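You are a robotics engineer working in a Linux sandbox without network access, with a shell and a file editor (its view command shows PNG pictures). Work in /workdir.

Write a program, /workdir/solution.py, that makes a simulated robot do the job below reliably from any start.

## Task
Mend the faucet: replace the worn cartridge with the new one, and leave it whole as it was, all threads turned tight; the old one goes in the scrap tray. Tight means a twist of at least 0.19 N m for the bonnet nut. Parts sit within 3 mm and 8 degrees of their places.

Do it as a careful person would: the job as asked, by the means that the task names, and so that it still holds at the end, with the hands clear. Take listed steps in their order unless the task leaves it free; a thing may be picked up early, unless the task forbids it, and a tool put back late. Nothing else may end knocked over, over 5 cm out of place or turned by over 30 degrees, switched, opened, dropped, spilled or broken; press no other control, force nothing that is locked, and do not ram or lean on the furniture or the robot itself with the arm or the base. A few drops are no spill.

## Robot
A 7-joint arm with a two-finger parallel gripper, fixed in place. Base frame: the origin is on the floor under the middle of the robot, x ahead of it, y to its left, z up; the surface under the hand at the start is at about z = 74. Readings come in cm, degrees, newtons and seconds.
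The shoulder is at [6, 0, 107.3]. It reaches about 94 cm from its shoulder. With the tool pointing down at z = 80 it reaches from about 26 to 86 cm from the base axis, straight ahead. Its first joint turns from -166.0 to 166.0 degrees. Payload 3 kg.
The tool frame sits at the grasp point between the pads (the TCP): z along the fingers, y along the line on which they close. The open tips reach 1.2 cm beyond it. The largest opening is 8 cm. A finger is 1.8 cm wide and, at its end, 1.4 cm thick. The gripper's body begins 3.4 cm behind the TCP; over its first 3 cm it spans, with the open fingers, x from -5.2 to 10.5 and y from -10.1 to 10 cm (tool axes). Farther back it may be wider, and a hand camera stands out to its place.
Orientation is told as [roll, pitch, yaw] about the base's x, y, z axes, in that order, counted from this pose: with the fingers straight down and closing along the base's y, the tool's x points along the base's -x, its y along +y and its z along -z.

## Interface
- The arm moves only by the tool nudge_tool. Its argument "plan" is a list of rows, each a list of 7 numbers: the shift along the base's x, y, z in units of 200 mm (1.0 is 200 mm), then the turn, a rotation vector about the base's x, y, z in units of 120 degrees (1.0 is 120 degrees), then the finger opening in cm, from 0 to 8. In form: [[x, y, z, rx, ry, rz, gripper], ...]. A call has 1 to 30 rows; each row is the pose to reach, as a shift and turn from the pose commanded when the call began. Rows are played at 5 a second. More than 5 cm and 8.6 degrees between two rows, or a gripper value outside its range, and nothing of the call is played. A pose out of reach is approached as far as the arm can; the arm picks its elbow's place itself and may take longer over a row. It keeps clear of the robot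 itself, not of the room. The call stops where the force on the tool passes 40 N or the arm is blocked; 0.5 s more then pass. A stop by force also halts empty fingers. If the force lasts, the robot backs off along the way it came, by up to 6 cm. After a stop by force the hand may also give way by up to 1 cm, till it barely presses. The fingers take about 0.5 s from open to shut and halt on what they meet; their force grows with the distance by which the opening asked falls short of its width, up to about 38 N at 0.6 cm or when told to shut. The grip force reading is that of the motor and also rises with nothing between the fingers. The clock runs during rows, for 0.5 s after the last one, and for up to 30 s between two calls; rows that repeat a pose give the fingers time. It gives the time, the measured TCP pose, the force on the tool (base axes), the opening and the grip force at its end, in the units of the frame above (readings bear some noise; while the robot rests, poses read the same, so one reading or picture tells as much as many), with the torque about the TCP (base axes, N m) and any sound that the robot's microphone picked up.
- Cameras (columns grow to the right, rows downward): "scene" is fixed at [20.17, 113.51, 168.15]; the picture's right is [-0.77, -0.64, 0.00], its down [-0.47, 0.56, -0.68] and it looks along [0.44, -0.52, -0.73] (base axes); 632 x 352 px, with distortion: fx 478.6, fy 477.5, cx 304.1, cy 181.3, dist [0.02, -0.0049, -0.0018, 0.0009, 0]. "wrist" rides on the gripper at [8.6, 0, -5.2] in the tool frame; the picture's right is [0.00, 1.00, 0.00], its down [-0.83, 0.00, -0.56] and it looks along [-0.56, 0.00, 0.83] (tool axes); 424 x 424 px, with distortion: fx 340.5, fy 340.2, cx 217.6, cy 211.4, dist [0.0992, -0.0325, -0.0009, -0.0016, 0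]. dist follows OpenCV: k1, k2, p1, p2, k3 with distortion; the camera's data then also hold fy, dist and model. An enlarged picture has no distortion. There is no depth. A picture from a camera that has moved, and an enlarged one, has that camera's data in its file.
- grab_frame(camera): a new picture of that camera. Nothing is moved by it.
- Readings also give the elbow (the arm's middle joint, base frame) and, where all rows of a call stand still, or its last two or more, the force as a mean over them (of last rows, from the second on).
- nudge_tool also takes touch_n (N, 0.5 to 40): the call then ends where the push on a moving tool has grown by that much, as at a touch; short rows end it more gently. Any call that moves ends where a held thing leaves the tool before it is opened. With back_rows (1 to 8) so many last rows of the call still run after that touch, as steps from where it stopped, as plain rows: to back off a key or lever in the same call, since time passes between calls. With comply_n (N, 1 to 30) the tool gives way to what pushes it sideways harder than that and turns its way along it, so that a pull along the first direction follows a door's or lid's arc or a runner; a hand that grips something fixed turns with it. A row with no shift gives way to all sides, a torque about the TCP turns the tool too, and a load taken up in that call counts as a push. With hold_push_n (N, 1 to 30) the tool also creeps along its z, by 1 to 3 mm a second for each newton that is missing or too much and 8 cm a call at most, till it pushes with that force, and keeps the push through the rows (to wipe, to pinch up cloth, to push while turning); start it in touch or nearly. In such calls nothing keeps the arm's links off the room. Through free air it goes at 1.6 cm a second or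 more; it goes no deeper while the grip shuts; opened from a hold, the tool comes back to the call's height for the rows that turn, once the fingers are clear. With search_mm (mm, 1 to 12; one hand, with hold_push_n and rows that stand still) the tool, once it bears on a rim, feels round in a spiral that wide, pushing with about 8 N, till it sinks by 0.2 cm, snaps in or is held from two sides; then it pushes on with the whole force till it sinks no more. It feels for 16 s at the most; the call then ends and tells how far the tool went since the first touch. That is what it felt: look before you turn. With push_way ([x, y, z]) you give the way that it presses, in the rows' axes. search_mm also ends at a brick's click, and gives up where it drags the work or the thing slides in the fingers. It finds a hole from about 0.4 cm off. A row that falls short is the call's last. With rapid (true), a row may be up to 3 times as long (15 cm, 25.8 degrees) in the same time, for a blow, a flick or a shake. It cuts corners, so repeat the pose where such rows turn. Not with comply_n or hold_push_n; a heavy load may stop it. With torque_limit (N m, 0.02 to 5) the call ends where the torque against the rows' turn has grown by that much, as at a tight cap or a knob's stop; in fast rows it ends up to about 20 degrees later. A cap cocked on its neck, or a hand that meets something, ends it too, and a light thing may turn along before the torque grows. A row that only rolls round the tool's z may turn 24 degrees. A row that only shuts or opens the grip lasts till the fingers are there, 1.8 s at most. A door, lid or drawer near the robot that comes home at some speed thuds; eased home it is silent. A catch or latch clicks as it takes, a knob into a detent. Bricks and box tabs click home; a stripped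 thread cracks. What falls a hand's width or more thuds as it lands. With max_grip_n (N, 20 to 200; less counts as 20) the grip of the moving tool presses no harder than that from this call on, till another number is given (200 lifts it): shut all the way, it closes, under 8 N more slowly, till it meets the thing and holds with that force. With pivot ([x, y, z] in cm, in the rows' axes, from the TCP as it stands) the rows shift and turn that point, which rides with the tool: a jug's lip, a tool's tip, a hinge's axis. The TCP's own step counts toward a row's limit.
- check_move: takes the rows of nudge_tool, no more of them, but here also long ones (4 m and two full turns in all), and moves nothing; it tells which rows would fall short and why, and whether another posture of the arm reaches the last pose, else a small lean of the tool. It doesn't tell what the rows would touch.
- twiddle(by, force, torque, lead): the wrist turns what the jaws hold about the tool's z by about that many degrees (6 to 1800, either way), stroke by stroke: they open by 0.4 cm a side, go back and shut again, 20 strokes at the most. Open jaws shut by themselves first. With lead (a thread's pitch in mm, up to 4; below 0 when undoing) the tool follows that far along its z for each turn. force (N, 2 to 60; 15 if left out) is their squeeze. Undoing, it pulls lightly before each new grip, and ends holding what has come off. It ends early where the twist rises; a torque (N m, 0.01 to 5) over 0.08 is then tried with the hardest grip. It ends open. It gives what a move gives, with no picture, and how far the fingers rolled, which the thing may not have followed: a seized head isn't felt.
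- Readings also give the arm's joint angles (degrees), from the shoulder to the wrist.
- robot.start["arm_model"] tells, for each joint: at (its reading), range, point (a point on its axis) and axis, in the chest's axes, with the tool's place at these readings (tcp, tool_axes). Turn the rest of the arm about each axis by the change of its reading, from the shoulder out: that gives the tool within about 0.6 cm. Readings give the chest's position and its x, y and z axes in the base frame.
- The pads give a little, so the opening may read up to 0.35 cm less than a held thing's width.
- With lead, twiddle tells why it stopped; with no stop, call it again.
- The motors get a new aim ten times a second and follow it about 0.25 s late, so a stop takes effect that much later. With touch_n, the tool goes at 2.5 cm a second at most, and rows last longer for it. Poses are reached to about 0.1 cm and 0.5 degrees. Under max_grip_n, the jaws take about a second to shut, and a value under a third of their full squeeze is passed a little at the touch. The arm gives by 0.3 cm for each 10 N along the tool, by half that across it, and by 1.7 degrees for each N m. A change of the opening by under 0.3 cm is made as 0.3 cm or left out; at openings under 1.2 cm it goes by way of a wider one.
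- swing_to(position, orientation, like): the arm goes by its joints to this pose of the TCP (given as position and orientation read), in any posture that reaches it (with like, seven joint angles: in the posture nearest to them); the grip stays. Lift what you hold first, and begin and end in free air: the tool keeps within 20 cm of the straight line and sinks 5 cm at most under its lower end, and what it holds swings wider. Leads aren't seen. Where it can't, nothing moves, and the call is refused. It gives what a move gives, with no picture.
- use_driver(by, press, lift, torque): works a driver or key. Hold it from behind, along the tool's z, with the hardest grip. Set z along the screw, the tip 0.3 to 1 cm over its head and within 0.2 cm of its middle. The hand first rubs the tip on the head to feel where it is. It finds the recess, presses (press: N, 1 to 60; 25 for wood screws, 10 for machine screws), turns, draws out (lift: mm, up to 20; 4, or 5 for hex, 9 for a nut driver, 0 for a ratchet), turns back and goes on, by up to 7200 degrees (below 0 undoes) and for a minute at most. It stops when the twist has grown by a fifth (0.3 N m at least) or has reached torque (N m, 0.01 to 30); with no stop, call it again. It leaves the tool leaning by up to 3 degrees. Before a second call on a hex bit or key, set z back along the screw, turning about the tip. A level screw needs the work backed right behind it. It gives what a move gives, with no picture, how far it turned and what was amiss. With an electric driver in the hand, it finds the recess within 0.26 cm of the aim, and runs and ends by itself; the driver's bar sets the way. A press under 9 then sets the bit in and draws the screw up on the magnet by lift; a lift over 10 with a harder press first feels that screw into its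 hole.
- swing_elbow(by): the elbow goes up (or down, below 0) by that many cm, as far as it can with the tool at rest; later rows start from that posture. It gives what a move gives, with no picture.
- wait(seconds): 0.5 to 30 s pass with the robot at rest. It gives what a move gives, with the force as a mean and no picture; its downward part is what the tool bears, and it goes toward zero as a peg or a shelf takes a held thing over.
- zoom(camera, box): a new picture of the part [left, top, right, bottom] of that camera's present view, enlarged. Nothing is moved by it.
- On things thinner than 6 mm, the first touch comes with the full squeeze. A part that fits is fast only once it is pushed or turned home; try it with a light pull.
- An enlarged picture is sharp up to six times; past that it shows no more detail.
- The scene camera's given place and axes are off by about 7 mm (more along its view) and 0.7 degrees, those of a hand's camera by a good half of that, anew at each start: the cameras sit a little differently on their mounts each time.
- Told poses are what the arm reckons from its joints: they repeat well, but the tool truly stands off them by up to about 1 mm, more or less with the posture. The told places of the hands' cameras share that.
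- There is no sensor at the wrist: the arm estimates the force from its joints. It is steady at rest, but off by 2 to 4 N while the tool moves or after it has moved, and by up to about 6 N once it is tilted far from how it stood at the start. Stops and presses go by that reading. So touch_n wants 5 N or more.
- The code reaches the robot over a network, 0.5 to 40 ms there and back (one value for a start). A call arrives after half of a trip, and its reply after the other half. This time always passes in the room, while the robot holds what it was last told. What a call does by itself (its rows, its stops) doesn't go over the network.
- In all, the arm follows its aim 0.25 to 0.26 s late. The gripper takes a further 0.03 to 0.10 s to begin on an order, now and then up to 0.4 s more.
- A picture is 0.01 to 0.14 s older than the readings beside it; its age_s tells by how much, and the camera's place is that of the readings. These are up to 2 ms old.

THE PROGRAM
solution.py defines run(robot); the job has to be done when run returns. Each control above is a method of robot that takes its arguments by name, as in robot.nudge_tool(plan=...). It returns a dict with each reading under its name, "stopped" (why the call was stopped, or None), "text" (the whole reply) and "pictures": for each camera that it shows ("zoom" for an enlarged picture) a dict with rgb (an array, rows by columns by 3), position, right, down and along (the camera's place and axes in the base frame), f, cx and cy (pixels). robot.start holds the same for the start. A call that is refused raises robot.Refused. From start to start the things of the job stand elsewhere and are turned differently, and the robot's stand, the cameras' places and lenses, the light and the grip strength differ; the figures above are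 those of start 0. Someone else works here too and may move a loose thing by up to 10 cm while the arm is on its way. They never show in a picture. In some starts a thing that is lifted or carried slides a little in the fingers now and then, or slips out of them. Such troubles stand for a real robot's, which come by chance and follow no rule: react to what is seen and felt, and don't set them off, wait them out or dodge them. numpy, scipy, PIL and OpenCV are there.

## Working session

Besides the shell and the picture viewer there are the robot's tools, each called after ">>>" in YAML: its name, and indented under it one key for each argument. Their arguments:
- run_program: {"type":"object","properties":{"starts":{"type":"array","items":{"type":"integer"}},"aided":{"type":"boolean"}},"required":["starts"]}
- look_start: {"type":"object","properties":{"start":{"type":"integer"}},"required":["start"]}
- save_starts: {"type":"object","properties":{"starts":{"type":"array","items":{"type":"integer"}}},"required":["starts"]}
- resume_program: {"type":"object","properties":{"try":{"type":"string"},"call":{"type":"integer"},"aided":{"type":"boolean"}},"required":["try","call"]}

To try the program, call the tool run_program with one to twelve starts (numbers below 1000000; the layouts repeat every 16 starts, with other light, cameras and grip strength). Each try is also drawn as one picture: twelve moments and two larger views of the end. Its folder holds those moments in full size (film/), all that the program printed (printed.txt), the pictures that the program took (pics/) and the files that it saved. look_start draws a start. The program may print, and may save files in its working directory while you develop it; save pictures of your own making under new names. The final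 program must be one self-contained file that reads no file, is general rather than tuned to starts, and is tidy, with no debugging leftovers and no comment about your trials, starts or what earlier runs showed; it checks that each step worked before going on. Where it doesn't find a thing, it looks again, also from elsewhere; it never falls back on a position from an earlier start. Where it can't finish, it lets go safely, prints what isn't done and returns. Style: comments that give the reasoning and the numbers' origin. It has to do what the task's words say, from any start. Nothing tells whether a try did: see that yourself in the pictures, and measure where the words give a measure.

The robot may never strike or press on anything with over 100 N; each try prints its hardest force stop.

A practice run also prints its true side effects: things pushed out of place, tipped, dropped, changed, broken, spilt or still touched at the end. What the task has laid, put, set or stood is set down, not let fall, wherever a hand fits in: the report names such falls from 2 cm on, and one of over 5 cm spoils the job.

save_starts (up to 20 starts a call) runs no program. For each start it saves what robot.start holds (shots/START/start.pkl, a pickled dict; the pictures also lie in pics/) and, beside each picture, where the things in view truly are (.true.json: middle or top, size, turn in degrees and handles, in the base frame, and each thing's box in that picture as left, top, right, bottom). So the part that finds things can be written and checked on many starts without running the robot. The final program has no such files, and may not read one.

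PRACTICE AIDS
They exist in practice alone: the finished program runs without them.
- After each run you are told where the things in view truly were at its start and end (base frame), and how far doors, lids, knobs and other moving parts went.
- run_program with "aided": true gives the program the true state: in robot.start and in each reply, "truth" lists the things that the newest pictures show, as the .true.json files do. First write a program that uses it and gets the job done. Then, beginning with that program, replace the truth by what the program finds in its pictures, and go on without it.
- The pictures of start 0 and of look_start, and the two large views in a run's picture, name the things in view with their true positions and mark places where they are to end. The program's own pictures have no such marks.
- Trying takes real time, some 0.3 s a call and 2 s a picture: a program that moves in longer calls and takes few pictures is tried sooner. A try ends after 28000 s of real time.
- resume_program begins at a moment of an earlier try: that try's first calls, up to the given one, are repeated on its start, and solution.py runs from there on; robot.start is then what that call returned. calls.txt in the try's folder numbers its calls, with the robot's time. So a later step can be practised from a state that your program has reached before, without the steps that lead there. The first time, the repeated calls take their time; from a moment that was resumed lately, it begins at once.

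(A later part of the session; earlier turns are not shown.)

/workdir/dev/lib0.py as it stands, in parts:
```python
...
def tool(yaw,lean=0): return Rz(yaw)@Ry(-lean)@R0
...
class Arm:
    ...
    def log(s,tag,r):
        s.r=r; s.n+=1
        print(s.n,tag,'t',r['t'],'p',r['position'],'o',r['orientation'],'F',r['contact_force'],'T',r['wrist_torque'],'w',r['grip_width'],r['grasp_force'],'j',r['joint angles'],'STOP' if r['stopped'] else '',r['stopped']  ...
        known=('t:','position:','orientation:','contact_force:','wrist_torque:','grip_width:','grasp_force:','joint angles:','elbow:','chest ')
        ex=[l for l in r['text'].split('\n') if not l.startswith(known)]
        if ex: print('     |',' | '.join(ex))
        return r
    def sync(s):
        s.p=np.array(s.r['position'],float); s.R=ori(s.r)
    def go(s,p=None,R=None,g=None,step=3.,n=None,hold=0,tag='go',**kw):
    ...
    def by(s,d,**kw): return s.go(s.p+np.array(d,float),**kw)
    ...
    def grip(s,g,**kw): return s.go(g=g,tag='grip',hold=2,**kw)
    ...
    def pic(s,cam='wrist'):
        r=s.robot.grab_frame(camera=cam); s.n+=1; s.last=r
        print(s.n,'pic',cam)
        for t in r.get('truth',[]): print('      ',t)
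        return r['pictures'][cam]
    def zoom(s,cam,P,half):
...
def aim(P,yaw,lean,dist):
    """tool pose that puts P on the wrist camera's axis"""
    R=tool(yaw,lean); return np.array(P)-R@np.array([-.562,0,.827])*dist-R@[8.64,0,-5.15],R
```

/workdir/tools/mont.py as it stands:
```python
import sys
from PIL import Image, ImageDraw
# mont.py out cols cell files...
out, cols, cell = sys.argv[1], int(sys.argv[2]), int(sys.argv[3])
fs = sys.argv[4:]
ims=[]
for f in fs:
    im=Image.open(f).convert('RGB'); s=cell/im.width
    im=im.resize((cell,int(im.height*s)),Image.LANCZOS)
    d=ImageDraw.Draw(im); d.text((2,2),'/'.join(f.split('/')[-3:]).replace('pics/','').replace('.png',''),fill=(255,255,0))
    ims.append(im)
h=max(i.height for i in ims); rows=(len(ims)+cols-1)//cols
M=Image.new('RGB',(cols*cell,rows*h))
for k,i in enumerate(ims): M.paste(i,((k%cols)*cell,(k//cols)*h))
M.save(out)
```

View /workdir/tmp/m.png

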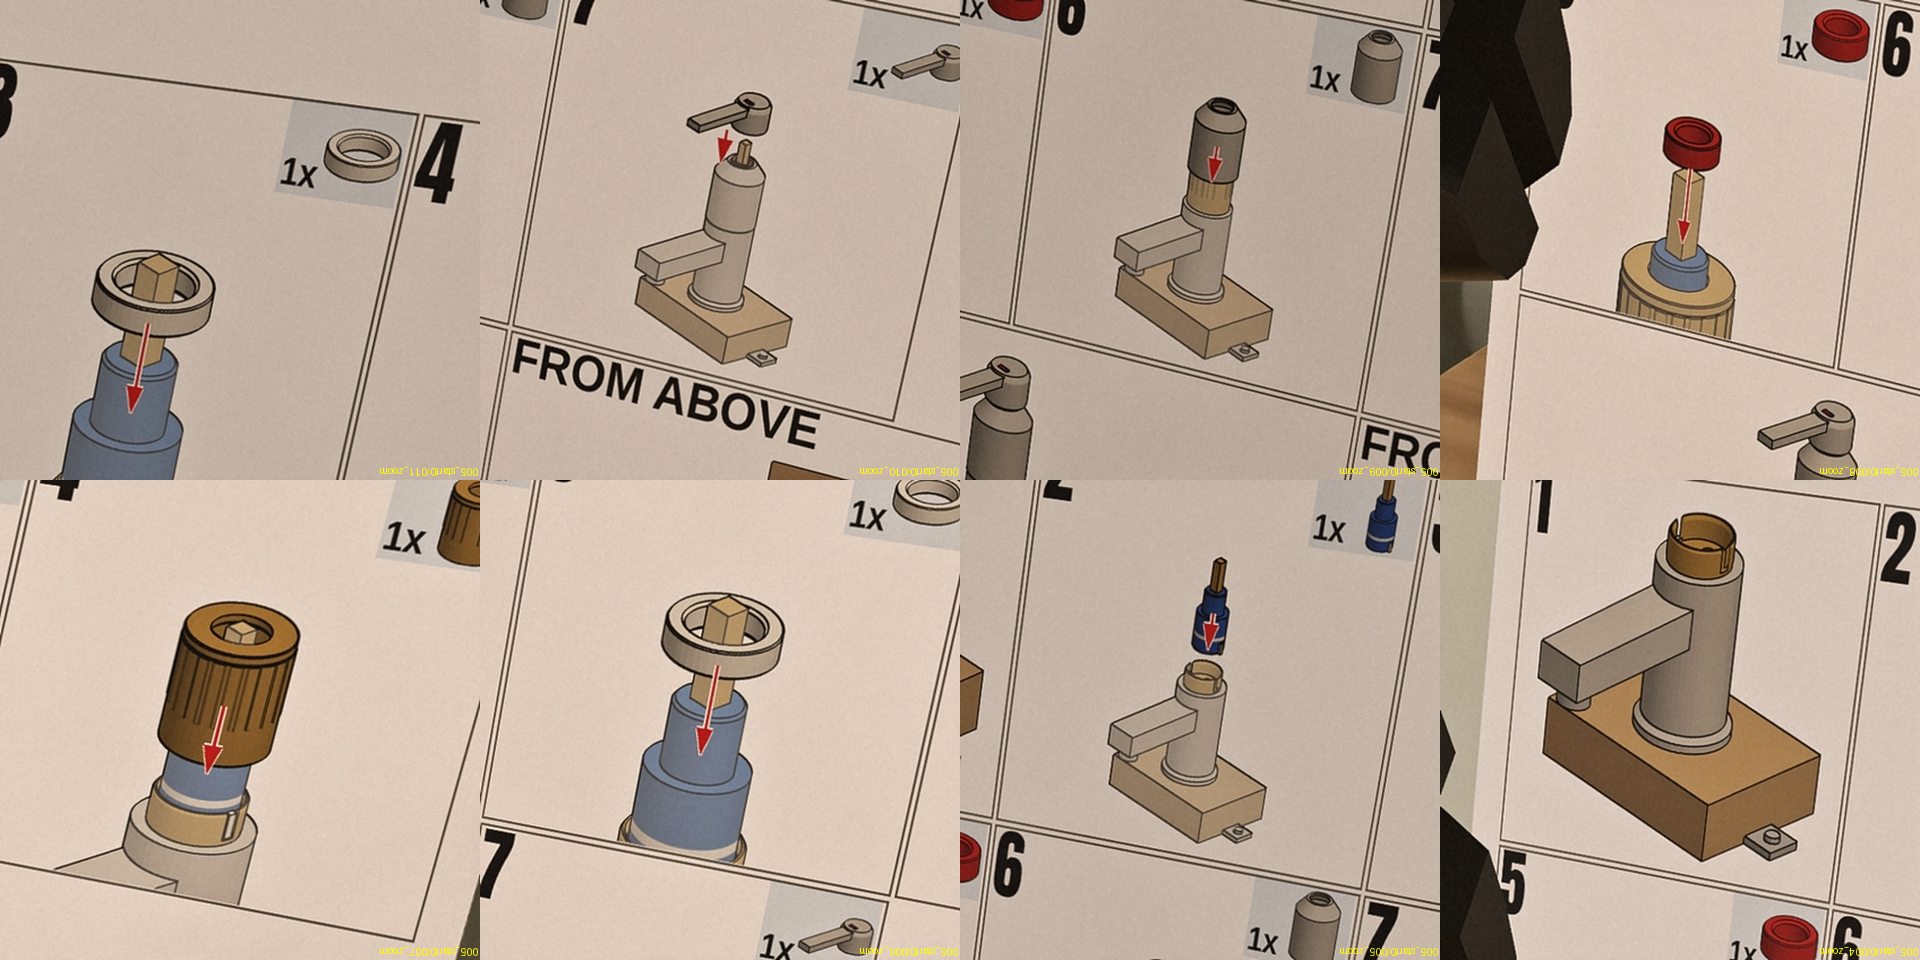

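View /workdir/tmp/m2.png

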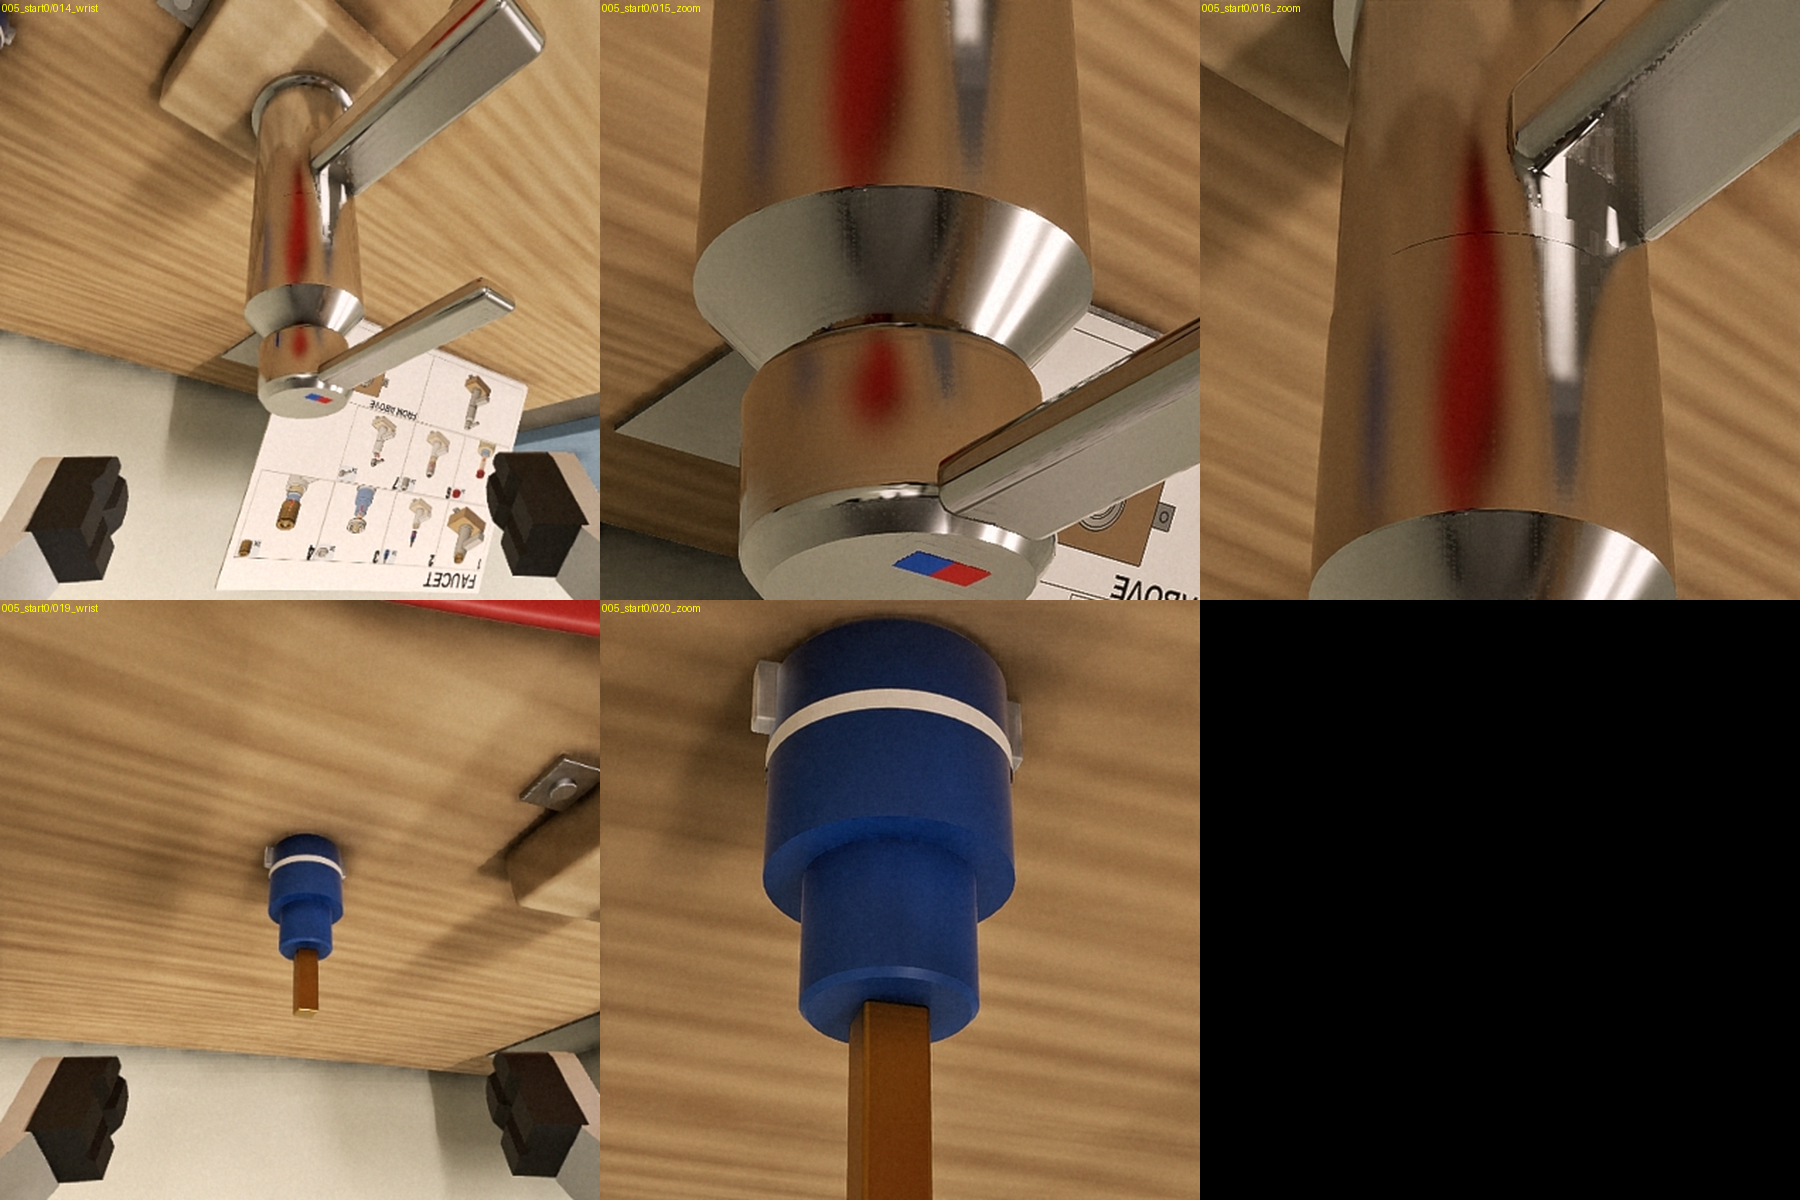

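```bash
cd /workdir; python3 - <<'E'
s=open('dev/lib0.py').read()
s=s.replace("""        for t in r.get('truth',[]): print('      ',t)
""","""        s.truth(r)
""")
s=s.replace("""    def sync(s):""","""    def truth(s,r):
        seen=s.__dict__.setdefault('seen',{})
        for t in r.get('truth',[]):
            k=t['name']+str('top' in t)
            if seen.get(k)!=t: print('      ',t); seen[k]=t
    def sync(s):""")
s=s.replace("'chest ')","'chest ','joints allow')")
open('dev/lib0.py','w').write(s)
E
cat > dev/e1.py <<'E'
def run(robot):
    a=Arm(robot)
    F=np.array([65,50,0.])
    a.go(F+[0,0,101],tool(0))
    a.pic()
    a.go(F+[0,0,93.3],g=6)
    a.grip(0)
    a.pic()
    for i in range(4): a.by([0,0,.3],hold=2)
    a.by([0,0,4],step=1)
    a.pic()
    a.zoom('scene',[65,50,94],5)
    a.go([48,66,100])
    a.go([48,66,78])
    a.by([0,0,-3],touch_n=5,step=.3)
    a.pic(); a.zoom('scene',[48,66,76],5)
    a.grip(6)
    a.by([0,0,8]); a.pic()
    a.go([48,60,104])
    a.go(*aim([65,50,92],30,10,16))
    a.pic(); a.zoom('wrist',[65,50,92],3.5)
E
cat dev/lib0.py dev/e1.py > solution.py
```

```text
(no output)
```

>>> run_program:
  starts: [0]
  aided: true

```text
start 0: the program ran to its end; ended at 26 s after 24 calls; force stops 0; side effects: none; picture: runs/006_start0/film.png
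truly, at the start (base frame, cm): new cartridge middle [73.1, 33.8, 78.1], turned 94.0 degrees; faucet handle middle [61.4, 50.0, 93.2], turned -90.0 degrees; trim dome middle [65.0, 50.0, 88.7], turned -90.0 degrees; scrap tray top [53.7, 34.6, 74.4], turned 100.0 degrees; scrap tray middle [53.7, 34.6, 75.5], turned 100.0 degrees
truly, at the end (base frame, cm): new cartridge middle [73.1, 33.8, 78.1], turned 94.0 degrees; limit ring middle [64.9, 50.1, 91.5], turned -90.0 degrees; faucet handle middle [44.5, 66.0, 75.3], turned -90.0 degrees; bonnet nut middle [65.0, 50.0, 88.0], turned -90.0 degrees; trim dome middle [65.0, 50.0, 88.7], turned -90.0 degrees; worn cartridge middle [65.0, 50.0, 89.8], turned -90.0 degrees; scrap tray top [53.7, 34.6, 74.4], turned 100.0 degrees; scrap tray middle [53.7, 34.6, 75.5], turned 100.0 degrees
.2, 2.7], 'yaw': -90.0, 'tilt': 3, 'foot_top_z': [96.9, 100.3]}
12 zoom scene [278, 124, 386, 184]
       {'name': 'limit ring', 'centre': [64.9, 50.1, 91.5], 'size': [2.3, 2.3, 0.8], 'yaw': -90.0, 'tilt': 0, 'foot_top_z': [91.1, 91.9]}
       {'name': 'faucet handle', 'centre': [61.4, 50.0, 98.6], 'size': [4.0, 11.2, 2.7], 'yaw': -90.0, 'tilt': 3, 'foot_top_z': [96.9, 100.3]}
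       {'name': 'bonnet nut', 'centre': [65.0, 50.0, 88.0], 'size': [4.8, 4.8, 4.7], 'yaw': -90.0, 'tilt': 0, 'foot_top_z': [85.6, 90.3]}
       {'name': 'worn cartridge', 'centre': [65.0, 50.0, 89.8], 'size': [4.0, 3.5, 8.2], 'yaw': -90.0, 'tilt': 0, 'foot_top_z': [85.7, 93.9]}
13 go t 14.1 p [48.07, 66.0, 100.05] o [-0.1, 0.0, 0.0] F [0.7, -0.2, -1.4] T [-0.03, -0.05, -0.19] w 4.0 38.7 j [57.2, 53.1, 0.7, 47.4, -0.6, 79.6, 57.7]   []
14 go t 16.2 p [48.07, 66.04, 78.07] o [0.0, -0.1, 0.0] F [0.4, -0.5, -1.1] T [-0.01, 0.08, -0.25] w 4.0 38.3 j [57.0, 67.7, 0.9, 53.6, -1.0, 58.6, 57.9]   []
15 go t 19.0 p [48.06, 66.0, 75.27] o [-0.1, 0.0, 0.0] F [0.4, 0.3, 1.8] T [0.09, 0.07, 0.03] w 4.0 37.7 j [57.0, 71.7, 0.9, 50.5, -1.0, 57.9, 57.8] STOP stopped in row 10: the force on the tool changed by as much as was asked; the commanded pose now lies on the row's line, as far along as the tool got []
     | stopped in row 10: the force on the tool changed by as much as was asked; the commanded pose now lies on the row's line, as far along as the tool got
16 pic wrist
       {'name': 'faucet handle', 'centre': [44.4, 66.0, 75.3], 'size': [4.0, 11.2, 2.7], 'yaw': -90.0, 'tilt': 3, 'foot_top_z': [73.6, 76.9]}
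17 zoom scene [292, 257, 399, 317]
18 grip t 20.4 p [48.06, 66.0, 75.27] o [-0.1, 0.0, 0.0] F [0.1, 0.0, 1.4] T [0.08, 0.05, 0.06] w 6.0 0.0 j [57.0, 71.7, 0.9, 50.5, -1.0, 57.9, 57.8]   []
     | mean force: [0.23, -0.01, 1.73]
19 go t 21.7 p [48.04, 66.0, 83.23] o [0.0, 0.0, 0.0] F [0.7, 1.2, 0.1] T [-0.18, 0.03, -0.1] w 6.0 0.1 j [56.9, 61.9, 1.0, 56.5, -1.0, 61.7, 57.9]   []
20 pic wrist
       {'name': 'faucet handle', 'centre': [44.5, 66.0, 75.3], 'size': [4.0, 11.2, 2.7], 'yaw': -90.0, 'tilt': 0, 'foot_top_z': [74.0, 76.7]}
21 go t 23.9 p [47.98, 60.0, 103.91] o [-0.1, 0.1, 0.0] F [0.1, 0.5, 0.3] T [-0.18, -0.02, -0.15] w 6.0 0.0 j [54.1, 36.2, 1.3, 70.8, -0.8, 73.2, 55.4]   []
22 go t 25.9 p [63.41, 49.23, 99.83] o [0.1, -10.1, 30.1] F [-0.9, 1.3, 0.3] T [-0.13, -0.16, -0.12] w 6.0 0.2 j [38.8, 36.0, 2.9, 79.9, -4.3, 54.3, 13.0]   []
23 pic wrist
24 zoom wrist [139, 137, 289, 287]
```

```bash
cd /workdir; head -22 runs/006_start0/printed.txt | cut -c1-220; python3 tools/mont.py tmp/m.png 4 480 $(ls runs/006_start0/pics/*.png | tail -n +3)
```

```text
1 go t 3.3 p [65.02, 49.99, 100.93] o [-0.1, 0.1, 0.0] F [-1.5, 0.6, -0.5] T [-0.16, -0.09, 0.03] w 8.0 0.1 j [41.4, 49.2, -2.1, 53.0, 1.6, 77.9, 39.7]   []
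2 pic wrist
       {'name': 'new cartridge', 'centre': [73.1, 33.8, 78.1], 'size': [4.0, 3.5, 8.2], 'yaw': 94.0, 'tilt': 0, 'foot_top_z': [74.0, 82.2]}
       {'name': 'faucet handle', 'centre': [61.4, 50.0, 93.2], 'size': [4.0, 11.2, 2.7], 'yaw': -90.0, 'tilt': 3, 'foot_top_z': [91.6, 94.9]}
       {'name': 'trim dome', 'centre': [65.0, 50.0, 88.7], 'size': [5.5, 5.5, 6.4], 'yaw': -90.0, 'tilt': 0, 'foot_top_z': [85.5, 91.9]}
       {'name': 'scrap tray', 'top': [53.7, 34.6, 74.4], 'size': [12.2, 10.2], 'yaw': 100.0}
       {'name': 'scrap tray', 'centre': [53.7, 34.6, 75.5], 'size': [13.0, 11.0, 3.0], 'yaw': 100.0, 'tilt': 0, 'foot_top_z': [74.0, 77.0]}
3 go t 4.6 p [65.02, 50.01, 93.31] o [-0.1, 0.1, 0.0] F [-0.2, 0.5, 0.3] T [-0.04, 0.02, -0.05] w 6.0 0.0 j [41.4, 51.5, -1.9, 60.2, 1.6, 68.4, 39.6]   []
4 grip t 6.0 p [65.03, 50.01, 93.27] o [-0.1, 0.0, 0.0] F [-0.3, 0.7, 0.3] T [-0.05, -0.01, -0.04] w 4.0 38.2 j [41.4, 51.5, -1.9, 60.2, 1.6, 68.4, 39.6]   []
     | mean force: [-0.4, 0.59, 0.27]
5 pic wrist
       {'name': 'faucet handle', 'centre': [61.4, 50.0, 93.3], 'size': [4.0, 11.2, 2.7], 'yaw': -90.0, 'tilt': 3, 'foot_top_z': [91.6, 95.0]}
6 go t 7.1 p [65.03, 50.01, 93.52] o [-0.1, 0.0, 0.0] F [-0.1, 0.1, -2.1] T [0.02, 0.0, -0.15] w 4.0 38.3 j [41.4, 51.3, -1.9, 60.1, 1.5, 68.6, 39.6]   []
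     | mean force: [0.07, 0.06, -1.92]
7 go t 8.3 p [65.02, 50.02, 93.88] o [-0.1, 0.0, 0.0] F [-0.1, 0.5, -2.8] T [-0.09, 0.12, -0.18] w 4.0 38.2 j [41.4, 51.2, -1.9, 59.9, 1.5, 69.0, 39.7]   []
     | mean force: [0.05, 0.61, -2.54]
8 go t 9.4 p [65.05, 49.99, 94.2] o [-0.1, 0.0, 0.0] F [-0.3, 0.1, -1.8] T [0.08, -0.03, -0.31] w 4.0 37.9 j [41.4, 51.0, -1.9, 59.7, 1.5, 69.4, 39.7]   []
     | mean force: [-0.27, -0.01, -1.67]
9 go t 10.6 p [65.05, 50.01, 94.44] o [-0.1, 0.0, 0.0] F [1.6, -0.7, -2.6] T [0.12, 0.15, -0.26] w 4.0 37.8 j [41.4, 50.9, -1.9, 59.5, 1.5, 69.7, 39.7]   []
     | mean force: [1.5, -0.83, -2.46]
10 go t 11.9 p [65.01, 50.02, 98.56] o [-0.1, 0.0, 0.0] F [0.8, -0.8, -3.2] T [0.1, 0.06, -0.27] w 4.0 38.0 j [41.3, 49.5, -1.8, 56.0, 1.4, 74.6, 39.8]   []
11 pic wrist
```

View /workdir/tmp/m.png

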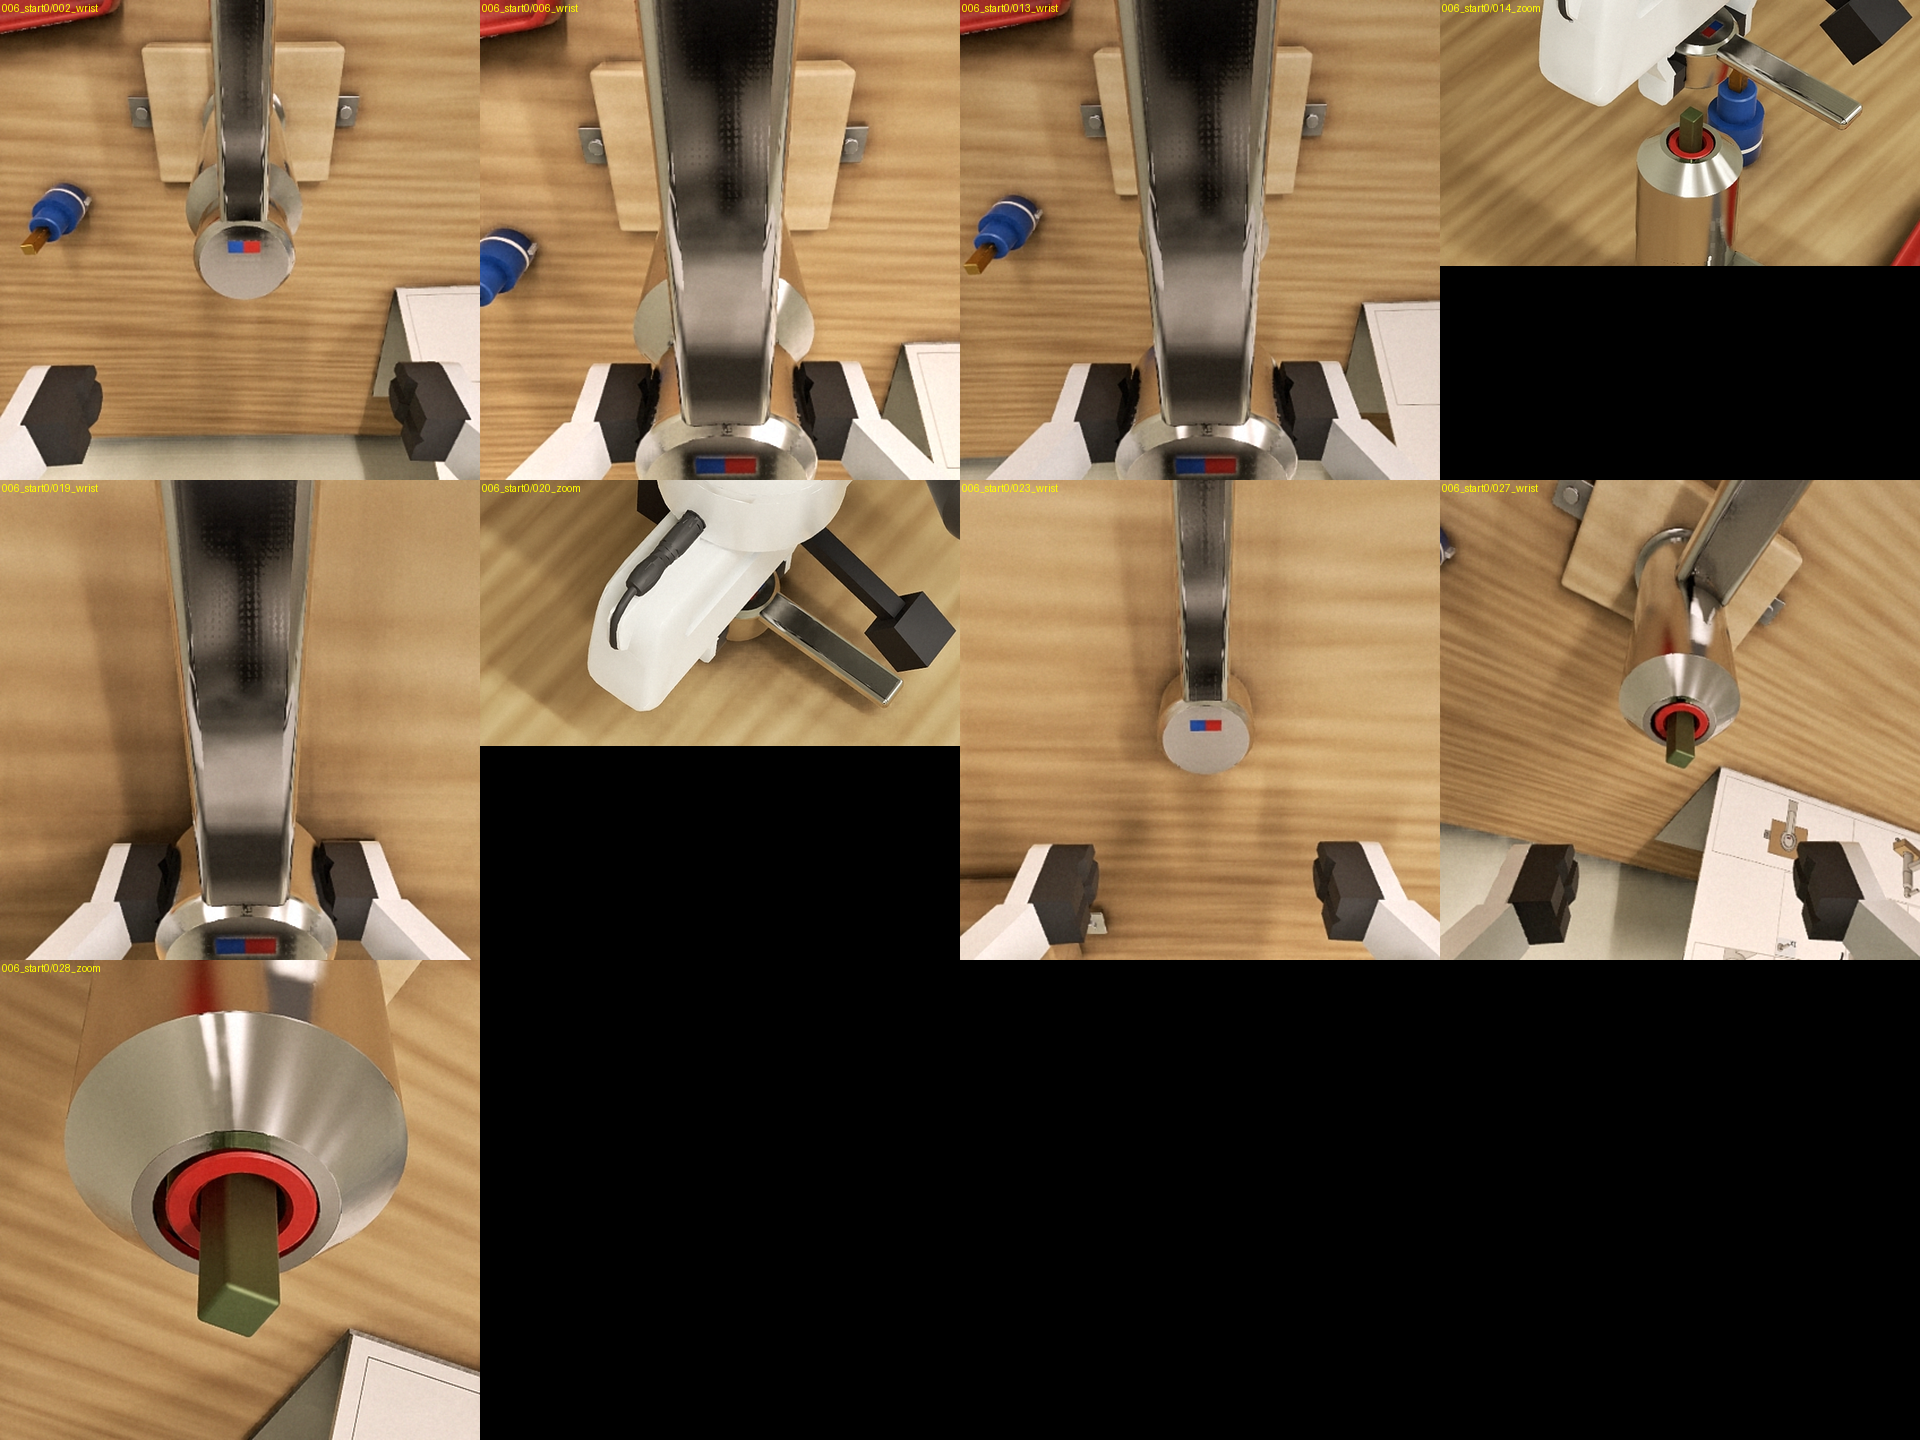

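```bash
cd /workdir; cat runs/006_start0/calls.txt | cut -c1-100 | tail -5; cat > dev/e1.py <<'E'
def run(robot):
    a=Arm(robot,6)
    F=np.array([65,50,0.])
    a.go(F+[0,0,99],tool(30),g=7.5)
    a.go(F+[0,0,92])
    a.by([0,0,-3],touch_n=5,step=.3)
    a.pic(); a.zoom('scene',[65,50,92],5)
    a.by([0,0,.3])
    a.grip(0)
    a.pic()
    for i in range(3): a.by([0,0,.2],hold=2)
    a.pic()
E
cat dev/lib0.py dev/e1.py > solution.py
```

```text
20 21.8 s grab_frame
21 23.9 s nudge_tool
22 25.9 s nudge_tool
23 25.9 s grab_frame
24 25.9 s zoom
```

>>> resume_program:
  try: "006_start0"
  call: 24
  aided: true

```text
start 0: the program ran to its end; ended at 36 s after 12 calls; force stops 0; side effects: faucet dome is still touched; picture: runs/007_start0/film.png
truly, at the start (base frame, cm): new cartridge middle [73.1, 33.8, 78.1], turned 94.0 degrees; faucet handle middle [61.4, 50.0, 93.2], turned -90.0 degrees; trim dome middle [65.0, 50.0, 88.7], turned -90.0 degrees; scrap tray top [53.7, 34.6, 74.4], turned 100.0 degrees; scrap tray middle [53.7, 34.6, 75.5], turned 100.0 degrees
truly, at the end (base frame, cm): new cartridge middle [73.1, 33.8, 78.1], turned 94.0 degrees; limit ring middle [64.9, 50.1, 91.5], turned -90.0 degrees; faucet handle middle [44.5, 66.0, 75.3], turned -90.0 degrees; trim dome middle [65.0, 50.0, 89.4], turned -91.0 degrees; worn cartridge middle [65.0, 50.0, 89.8], turned -90.0 degrees; scrap tray top [53.7, 34.6, 74.4], turned 100.0 degrees; scrap tray middle [53.7, 34.6, 75.5], turned 100.0 degrees
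rce on the tool changed by as much as was asked; the commanded pose now lies on the row's line, as far along as the tool got
4 pic wrist
       {'name': 'new cartridge', 'centre': [73.1, 33.8, 78.1], 'size': [4.0, 3.5, 8.2], 'yaw': 94.0, 'tilt': 0, 'foot_top_z': [74.0, 82.2]}
       {'name': 'limit ring', 'centre': [65.0, 50.1, 91.5], 'size': [2.3, 2.3, 0.8], 'yaw': -90.0, 'tilt': 0, 'foot_top_z': [91.1, 91.9]}
       {'name': 'faucet handle', 'centre': [44.5, 66.0, 75.3], 'size': [4.0, 11.2, 2.7], 'yaw': -90.0, 'tilt': 0, 'foot_top_z': [74.0, 76.7]}
       {'name': 'bonnet nut', 'centre': [65.0, 50.0, 88.0], 'size': [4.8, 4.8, 4.7], 'yaw': -90.0, 'tilt': 0, 'foot_top_z': [85.6, 90.3]}
       {'name': 'trim dome', 'centre': [65.0, 50.0, 88.7], 'size': [5.5, 5.5, 6.4], 'yaw': -90.0, 'tilt': 0, 'foot_top_z': [85.5, 91.9]}
       {'name': 'worn cartridge', 'centre': [65.0, 50.0, 89.8], 'size': [4.0, 3.5, 8.2], 'yaw': -90.0, 'tilt': 0, 'foot_top_z': [85.7, 93.9]}
       {'name': 'scrap tray', 'top': [53.7, 34.6, 74.4], 'size': [12.2, 10.2], 'yaw': 100.0}
       {'name': 'scrap tray', 'centre': [53.7, 34.6, 75.5], 'size': [13.0, 11.0, 3.0], 'yaw': 100.0, 'tilt': 0, 'foot_top_z': [74.0, 77.0]}
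5 zoom scene [278, 131, 385, 191]
6 go t 31.4 p [64.97, 49.94, 90.73] o [0.0, -0.1, 30.1] F [0.0, 0.8, -1.6] T [-0.02, -0.03, -0.18] w 7.5 0.1 j [38.2, 52.7, 3.5, 62.0, -3.0, 65.3, 11.4]   []
7 grip t 32.8 p [65.0, 49.91, 90.73] o [0.0, -0.1, 29.8] F [1.0, 0.1, -1.9] T [0.04, 0.1, -0.14] w 5.38 38.1 j [38.2, 52.6, 3.4, 62.1, -3.0, 65.3, 11.7]   []
     | mean force: [0.5, 0.02, -1.88]
8 pic wrist
       {'name': 'limit ring', 'centre': [64.9, 50.1, 91.5], 'size': [2.3, 2.3, 0.8], 'yaw': -90.0, 'tilt': 0, 'foot_top_z': [91.1, 91.9]}
9 go t 34.0 p [65.0, 49.91, 90.73] o [0.0, 0.0, 29.8] F [0.7, 0.2, -6.8] T [0.06, 0.06, -0.14] w 5.38 38.0 j [38.2, 52.6, 3.4, 62.1, -3.0, 65.3, 11.7]   []
     | mean force: [1.16, 0.45, -6.17]
10 go t 35.1 p [65.0, 49.91, 90.73] o [0.0, 0.0, 29.8] F [0.3, 0.1, -12.6] T [0.06, 0.04, -0.13] w 5.38 37.7 j [38.2, 52.6, 3.4, 62.1, -3.0, 65.3, 11.7]   []
     | mean force: [0.78, 0.35, -11.8]
11 go t 36.4 p [65.0, 49.95, 91.43] o [0.0, -0.1, 29.6] F [0.1, -0.5, -1.7] T [-0.03, 0.0, -0.07] w 5.38 38.0 j [38.2, 52.2, 3.4, 61.8, -3.0, 66.0, 11.8]   []
     | mean force: [-0.91, -1.25, -1.61] | heard: pop
12 pic wrist
       {'name': 'trim dome', 'centre': [65.0, 50.0, 89.4], 'size': [5.5, 5.5, 6.4], 'yaw': -91.0, 'tilt': 0, 'foot_top_z': [86.2, 92.6]}
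```

```bash
cd /workdir; head -4 runs/007_start0/printed.txt | cut -c1-200;  tail -2 runs/007_start0/calls.txt; cat > dev/e1.py <<'E'
def run(robot):
    a=Arm(robot,0)
    F=np.array([65,50,0.])
    a.go(F+[0,0,101],step=1.5)
    a.pic(); a.zoom('scene',[65,50,92],5)
    a.go([50,56,101],tool(30))
    a.go([50,56,81])
    a.by([0,0,-3],touch_n=5,step=.3)
    a.grip(7.5)
    a.by([0,0,8]); a.pic()
    a.by([0,0,12])
    a.go(*aim([65,50,90],30,15,17))
    a.pic(); a.zoom('wrist',[65,50,89.5],4.5)
    a.go(F+[0,0,97],tool(30),g=4)
    a.go(F+[0,0,92.0])
    a.pic()
    a.grip(0,max_grip_n=20)
    a.pic()
    a.by([0,0,5],step=1)
    a.pic()
    a.go([42,50,97],tool(30))
    a.go([42,50,77])
    a.by([0,0,-3],touch_n=5,step=.3)
    a.pic()
    a.grip(4)
    a.by([0,0,6]); a.pic()
E
cat dev/lib0.py dev/e1.py > solution.py
```

```text
1 go t 27.4 p [64.97, 49.94, 99.06] o [0.0, 0.0, 30.1] F [0.0, 0.0, -0.1] T [0.01, -0.05, -0.15] w 7.5 0.1 j [38.3, 48.9, 3.5, 56.3, -2.7, 74.8, 11.2]   []
2 go t 28.5 p [64.97, 49.97, 92.09] o [0.0, -0.1, 30.1] F [0.0, -0.2, 1.1] T [0.0, -0.04, -0.14] w 7.5 0.0 j [38.2, 51.9, 3.5, 61.4, -3.0, 66.7, 11.4]   []
3 go t 30.6 p [65.03, 50.0, 90.49] o [0.0, -0.1, 30.1] F [0.9, -0.1, 1.0] T [0.02, 0.0, -0.03] w 7.5 0.1 j [38.2, 53.1, 3.5, 61.7, -3.0, 65.3, 11.4] STOP stopped in row 8: the force on the tool change
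     | stopped in row 8: the force on the tool changed by as much as was asked; the commanded pose now lies on the row's line, as far along as the tool got
35 36.4 s nudge_tool
36 36.4 s grab_frame
```

>>> resume_program:
  try: "007_start0"
  call: 36
  aided: true

```text
start 0: the program ran to its end; ended at 64 s after 27 calls; force stops 1, the hardest at 45 N; side effects: none; picture: runs/008_start0/film.png
truly, at the start (base frame, cm): new cartridge middle [73.1, 33.8, 78.1], turned 94.0 degrees; faucet handle middle [61.4, 50.0, 93.2], turned -90.0 degrees; trim dome middle [65.0, 50.0, 88.7], turned -90.0 degrees; scrap tray top [53.7, 34.6, 74.4], turned 100.0 degrees; scrap tray middle [53.7, 34.6, 75.5], turned 100.0 degrees
truly, at the end (base frame, cm): new cartridge middle [73.1, 33.8, 78.1], turned 94.0 degrees; pressure ring middle [65.0, 50.0, 89.5], turned -90.0 degrees; limit ring middle [42.1, 50.0, 74.4], turned -108.0 degrees; faucet handle middle [44.5, 66.0, 75.3], turned -90.0 degrees; bonnet nut middle [65.0, 50.0, 88.0], turned -90.0 degrees; trim dome middle [49.4, 58.1, 77.2], turned -87.0 degrees; worn cartridge middle [65.0, 50.0, 89.8], turned -92.0 degrees; scrap tray top [53.7, 34.6, 74.4], turned 100.0 degrees; scrap tray middle [53.7, 34.6, 75.5], turned 100.0 degrees
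, 0.3, 30.3] F [1.2, -0.4, 0.2] T [0.15, 0.15, -0.21] w 2.28 18.9 j [37.0, 52.1, 5.2, 61.1, -3.8, 67.1, 11.4]   []
     | mean force: [1.12, -0.47, 0.17] | stops so far: 1, the hardest at 45 N
18 pic wrist
       {'name': 'limit ring', 'centre': [65.0, 50.0, 91.5], 'size': [2.3, 2.3, 0.8], 'yaw': -90.0, 'tilt': 0, 'foot_top_z': [91.1, 91.9]}
19 go t 55.1 p [65.01, 49.92, 96.99] o [0.5, 0.5, 30.3] F [-0.3, 0.3, -1.5] T [0.02, 0.03, -0.33] w 2.19 18.8 j [37.1, 50.2, 5.3, 57.2, -3.7, 73.2, 11.3]   []
     | stops so far: 1, the hardest at 45 N
20 pic wrist
       {'name': 'limit ring', 'centre': [65.1, 50.0, 96.2], 'size': [2.3, 2.3, 0.8], 'yaw': -108.0, 'tilt': 1, 'foot_top_z': [95.8, 96.7]}
       {'name': 'worn cartridge', 'centre': [65.0, 50.0, 89.8], 'size': [4.0, 3.5, 8.2], 'yaw': -92.0, 'tilt': 0, 'foot_top_z': [85.7, 93.9]}
21 go t 57.3 p [42.04, 49.94, 96.93] o [0.4, 0.3, 30.2] F [0.3, -0.2, -0.3] T [0.16, 0.03, -0.1] w 2.19 18.6 j [44.5, 18.1, 10.3, 110.3, -3.4, 52.1, 26.1]   []
     | stops so far: 1, the hardest at 45 N
22 go t 59.2 p [42.03, 49.97, 77.06] o [0.5, 0.2, 30.2] F [-0.7, -0.1, 0.0] T [0.03, -0.04, -0.05] w 2.19 18.7 j [47.9, 39.1, 6.1, 110.6, -6.5, 30.6, 28.0]   []
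     | stops so far: 1, the hardest at 45 N
23 go t 61.3 p [42.07, 49.93, 75.25] o [0.4, 0.3, 30.2] F [0.8, 0.6, 1.2] T [-0.18, 0.11, -0.05] w 2.19 18.1 j [48.1, 41.5, 5.8, 109.7, -6.8, 29.2, 28.2] STOP stopped in row 8: the force on the tool changed by as much as was asked; the commanded pose now lies on the row's line, as far along as the tool got []
     | stops so far: 1, the hardest at 45 N | stopped in row 8: the force on the tool changed by as much as was asked; the commanded pose now lies on the row's line, as far along as the tool got
24 pic wrist
       {'name': 'limit ring', 'centre': [42.1, 50.0, 74.5], 'size': [2.3, 2.3, 0.8], 'yaw': -108.0, 'tilt': 1, 'foot_top_z': [74.1, 74.9]}
25 grip t 62.7 p [42.07, 49.93, 75.26] o [0.4, 0.3, 30.2] F [-0.2, 1.5, 0.6] T [-0.22, 0.08, -0.06] w 3.99 0.0 j [48.1, 41.5, 5.8, 109.7, -6.8, 29.2, 28.2]   []
     | mean force: [0.03, 1.31, 0.79] | stops so far: 1, the hardest at 45 N
26 go t 63.8 p [41.99, 49.97, 81.21] o [0.4, 0.3, 30.2] F [0.7, 0.6, 0.3] T [-0.15, 0.09, -0.22] w 3.99 0.1 j [47.3, 33.9, 6.9, 112.0, -5.9, 34.6, 27.7]   []
     | stops so far: 1, the hardest at 45 N
27 pic wrist
       {'name': 'limit ring', 'centre': [42.1, 50.0, 74.4], 'size': [2.3, 2.3, 0.8], 'yaw': -108.0, 'tilt': 0, 'foot_top_z': [74.0, 74.8]}
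```

```bash
cd /workdir; head -40 runs/008_start0/printed.txt | cut -c1-260; python3 tools/mont.py tmp/m.png 4 480 $(ls runs/008_start0/pics/*.png)
```

```text
1 go t 38.4 p [65.02, 49.96, 100.93] o [0.0, 0.0, 29.6] F [-0.7, 1.3, -1.1] T [-0.1, -0.05, -0.16] w 5.38 37.8 j [38.2, 48.9, 3.7, 53.6, -2.9, 77.5, 11.7]   []
2 pic wrist
       {'name': 'new cartridge', 'centre': [73.1, 33.8, 78.1], 'size': [4.0, 3.5, 8.2], 'yaw': 94.0, 'tilt': 0, 'foot_top_z': [74.0, 82.2]}
       {'name': 'pressure ring', 'centre': [65.0, 50.0, 89.5], 'size': [3.7, 3.7, 0.8], 'yaw': -90.0, 'tilt': 0, 'foot_top_z': [89.1, 89.9]}
       {'name': 'limit ring', 'centre': [64.9, 50.1, 91.5], 'size': [2.3, 2.3, 0.8], 'yaw': -90.0, 'tilt': 0, 'foot_top_z': [91.1, 91.9]}
       {'name': 'faucet handle', 'centre': [44.5, 66.0, 75.3], 'size': [4.0, 11.2, 2.7], 'yaw': -90.0, 'tilt': 0, 'foot_top_z': [74.0, 76.7]}
       {'name': 'bonnet nut', 'centre': [65.0, 50.0, 88.0], 'size': [4.8, 4.8, 4.7], 'yaw': -90.0, 'tilt': 0, 'foot_top_z': [85.6, 90.3]}
       {'name': 'trim dome', 'centre': [65.0, 50.0, 98.9], 'size': [5.5, 5.5, 6.4], 'yaw': -91.0, 'tilt': 0, 'foot_top_z': [95.7, 102.1]}
       {'name': 'worn cartridge', 'centre': [65.0, 50.0, 89.8], 'size': [4.0, 3.5, 8.2], 'yaw': -90.0, 'tilt': 0, 'foot_top_z': [85.7, 93.9]}
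       {'name': 'scrap tray', 'top': [53.7, 34.6, 74.4], 'size': [12.2, 10.2], 'yaw': 100.0}
       {'name': 'scrap tray', 'centre': [53.7, 34.6, 75.5], 'size': [13.0, 11.0, 3.0], 'yaw': 100.0, 'tilt': 0, 'foot_top_z': [74.0, 77.0]}
3 zoom scene [278, 131, 385, 191]
4 go t 40.2 p [50.06, 55.98, 100.94] o [0.0, 0.1, 30.4] F [1.4, 0.5, -0.5] T [-0.01, 0.24, -0.13] w 5.38 37.8 j [46.7, 32.7, 6.7, 81.0, -3.9, 66.5, 23.4]   []
5 go t 42.3 p [49.87, 56.11, 81.69] o [0.0, 0.1, 30.6] F [-2.8, 2.4, -1.2] T [-0.17, 0.05, -0.24] w 5.38 38.1 j [47.2, 47.5, 5.9, 85.8, -5.8, 47.1, 24.5] STOP stopped in row 7: the force on the tool passed its limit at 45 N (the readings are from after the sto
     | stops so far: 1, the hardest at 45 N | stopped in row 7: the force on the tool passed its limit at 45 N (the readings are from after the stop); the commanded pose is now the measured one
6 go t 43.5 p [50.0, 56.08, 82.06] o [-0.4, 0.0, 30.4] F [-1.8, 1.5, -1.2] T [0.01, 0.01, -0.21] w 5.38 37.8 j [47.4, 47.2, 5.6, 85.7, -6.1, 47.5, 24.9] STOP stopped in row 3: the force on the tool changed by as much as was asked; the commanded pose now lies o
     | stops so far: 1, the hardest at 45 N | stopped in row 3: the force on the tool changed by as much as was asked; the commanded pose now lies on the row's line, as far along as the tool got
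7 grip t 44.8 p [49.42, 56.75, 82.26] o [-0.2, -0.1, 30.7] F [-7.2, 14.0, -0.1] T [-0.26, 0.01, -0.15] w 7.26 0.0 j [47.9, 47.3, 5.8, 85.3, -6.1, 47.8, 25.2]   []
     | mean force: [-6.64, 12.72, -0.23] | stops so far: 1, the hardest at 45 N
8 go t 46.0 p [50.0, 56.0, 90.06] o [0.0, 0.3, 30.4] F [0.2, 0.4, -1.4] T [-0.09, 0.08, -0.19] w 7.48 0.1 j [46.5, 39.8, 6.6, 85.9, -5.1, 54.9, 24.2]   []
     | stops so far: 1, the hardest at 45 N
9 pic wrist
       {'name': 'trim dome', 'centre': [49.4, 58.1, 77.2], 'size': [5.5, 5.5, 6.4], 'yaw': -87.0, 'tilt': 0, 'foot_top_z': [74.0, 80.3]}
10 go t 47.3 p [50.03, 55.96, 102.08] o [0.0, 0.3, 30.3] F [-1.0, -0.4, -0.1] T [0.11, -0.13, -0.14] w 7.48 0.2 j [46.1, 32.4, 7.5, 79.9, -4.2, 68.2, 23.7]   []
     | stops so far: 1, the hardest at 45 N
11 go t 48.9 p [62.27, 48.41, 98.36] o [0.5, -14.6, 30.2] F [0.7, 1.1, -0.4] T [-0.14, 0.03, -0.04] w 7.48 0.0 j [37.5, 31.9, 4.2, 90.4, -6.4, 43.4, 14.7]   []
     | stops so far: 1, the hardest at 45 N
12 pic wrist
13 zoom wrist [127, 116, 304, 293]
14 go t 50.0 p [64.96, 49.95, 96.95] o [0.5, 0.4, 30.3] F [-0.5, -0.7, -0.2] T [0.12, -0.09, -0.05] w 3.98 0.2 j [37.1, 49.9, 5.3, 57.7, -3.6, 72.9, 11.3]   []
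     | stops so far: 1, the hardest at 45 N
15 go t 51.1 p [64.98, 49.96, 91.97] o [0.5, 0.3, 30.3] F [0.9, -0.2, -0.6] T [0.05, 0.08, -0.09] w 3.98 0.0 j [37.1, 52.3, 5.2, 60.8, -3.8, 67.3, 11.4]   []
     | stops so far: 1, the hardest at 45 N
16 pic wrist
17 grip t 53.0 p [64.98, 49.93, 92.0] o [0.5, 0.3, 30.3] F [1.2, -0.4, 0.2] T [0.15, 0.15, -0.21] w 2.28 18.9 j [37.0, 52.1, 5.2, 61.1, -3.8, 67.1, 11.4]   []
     | mean force: [1.12, -0.47, 0.17] | stops so far: 1, the hardest at 45 N
18 pic wrist
       {'name': 'limit ring', 'centre': [65.0, 50.0, 91.5], 'size': [2.3, 2.3, 0.8], 'yaw': -90.0, 'tilt': 0, 'foot_top_z': [91.1, 91.9]}
19 go t 55.1 p [65.01, 49.92, 96.99] o [0.5, 0.5, 30.3] F [-0.3, 0.3, -1.5] T [0.02, 0.03, -0.33] w 2.19 18.8 j [37.1, 50.2, 5.3, 57.2, -3.7, 73.2, 11.3]   []
     | stops so far: 1, the hardest at 45 N
```

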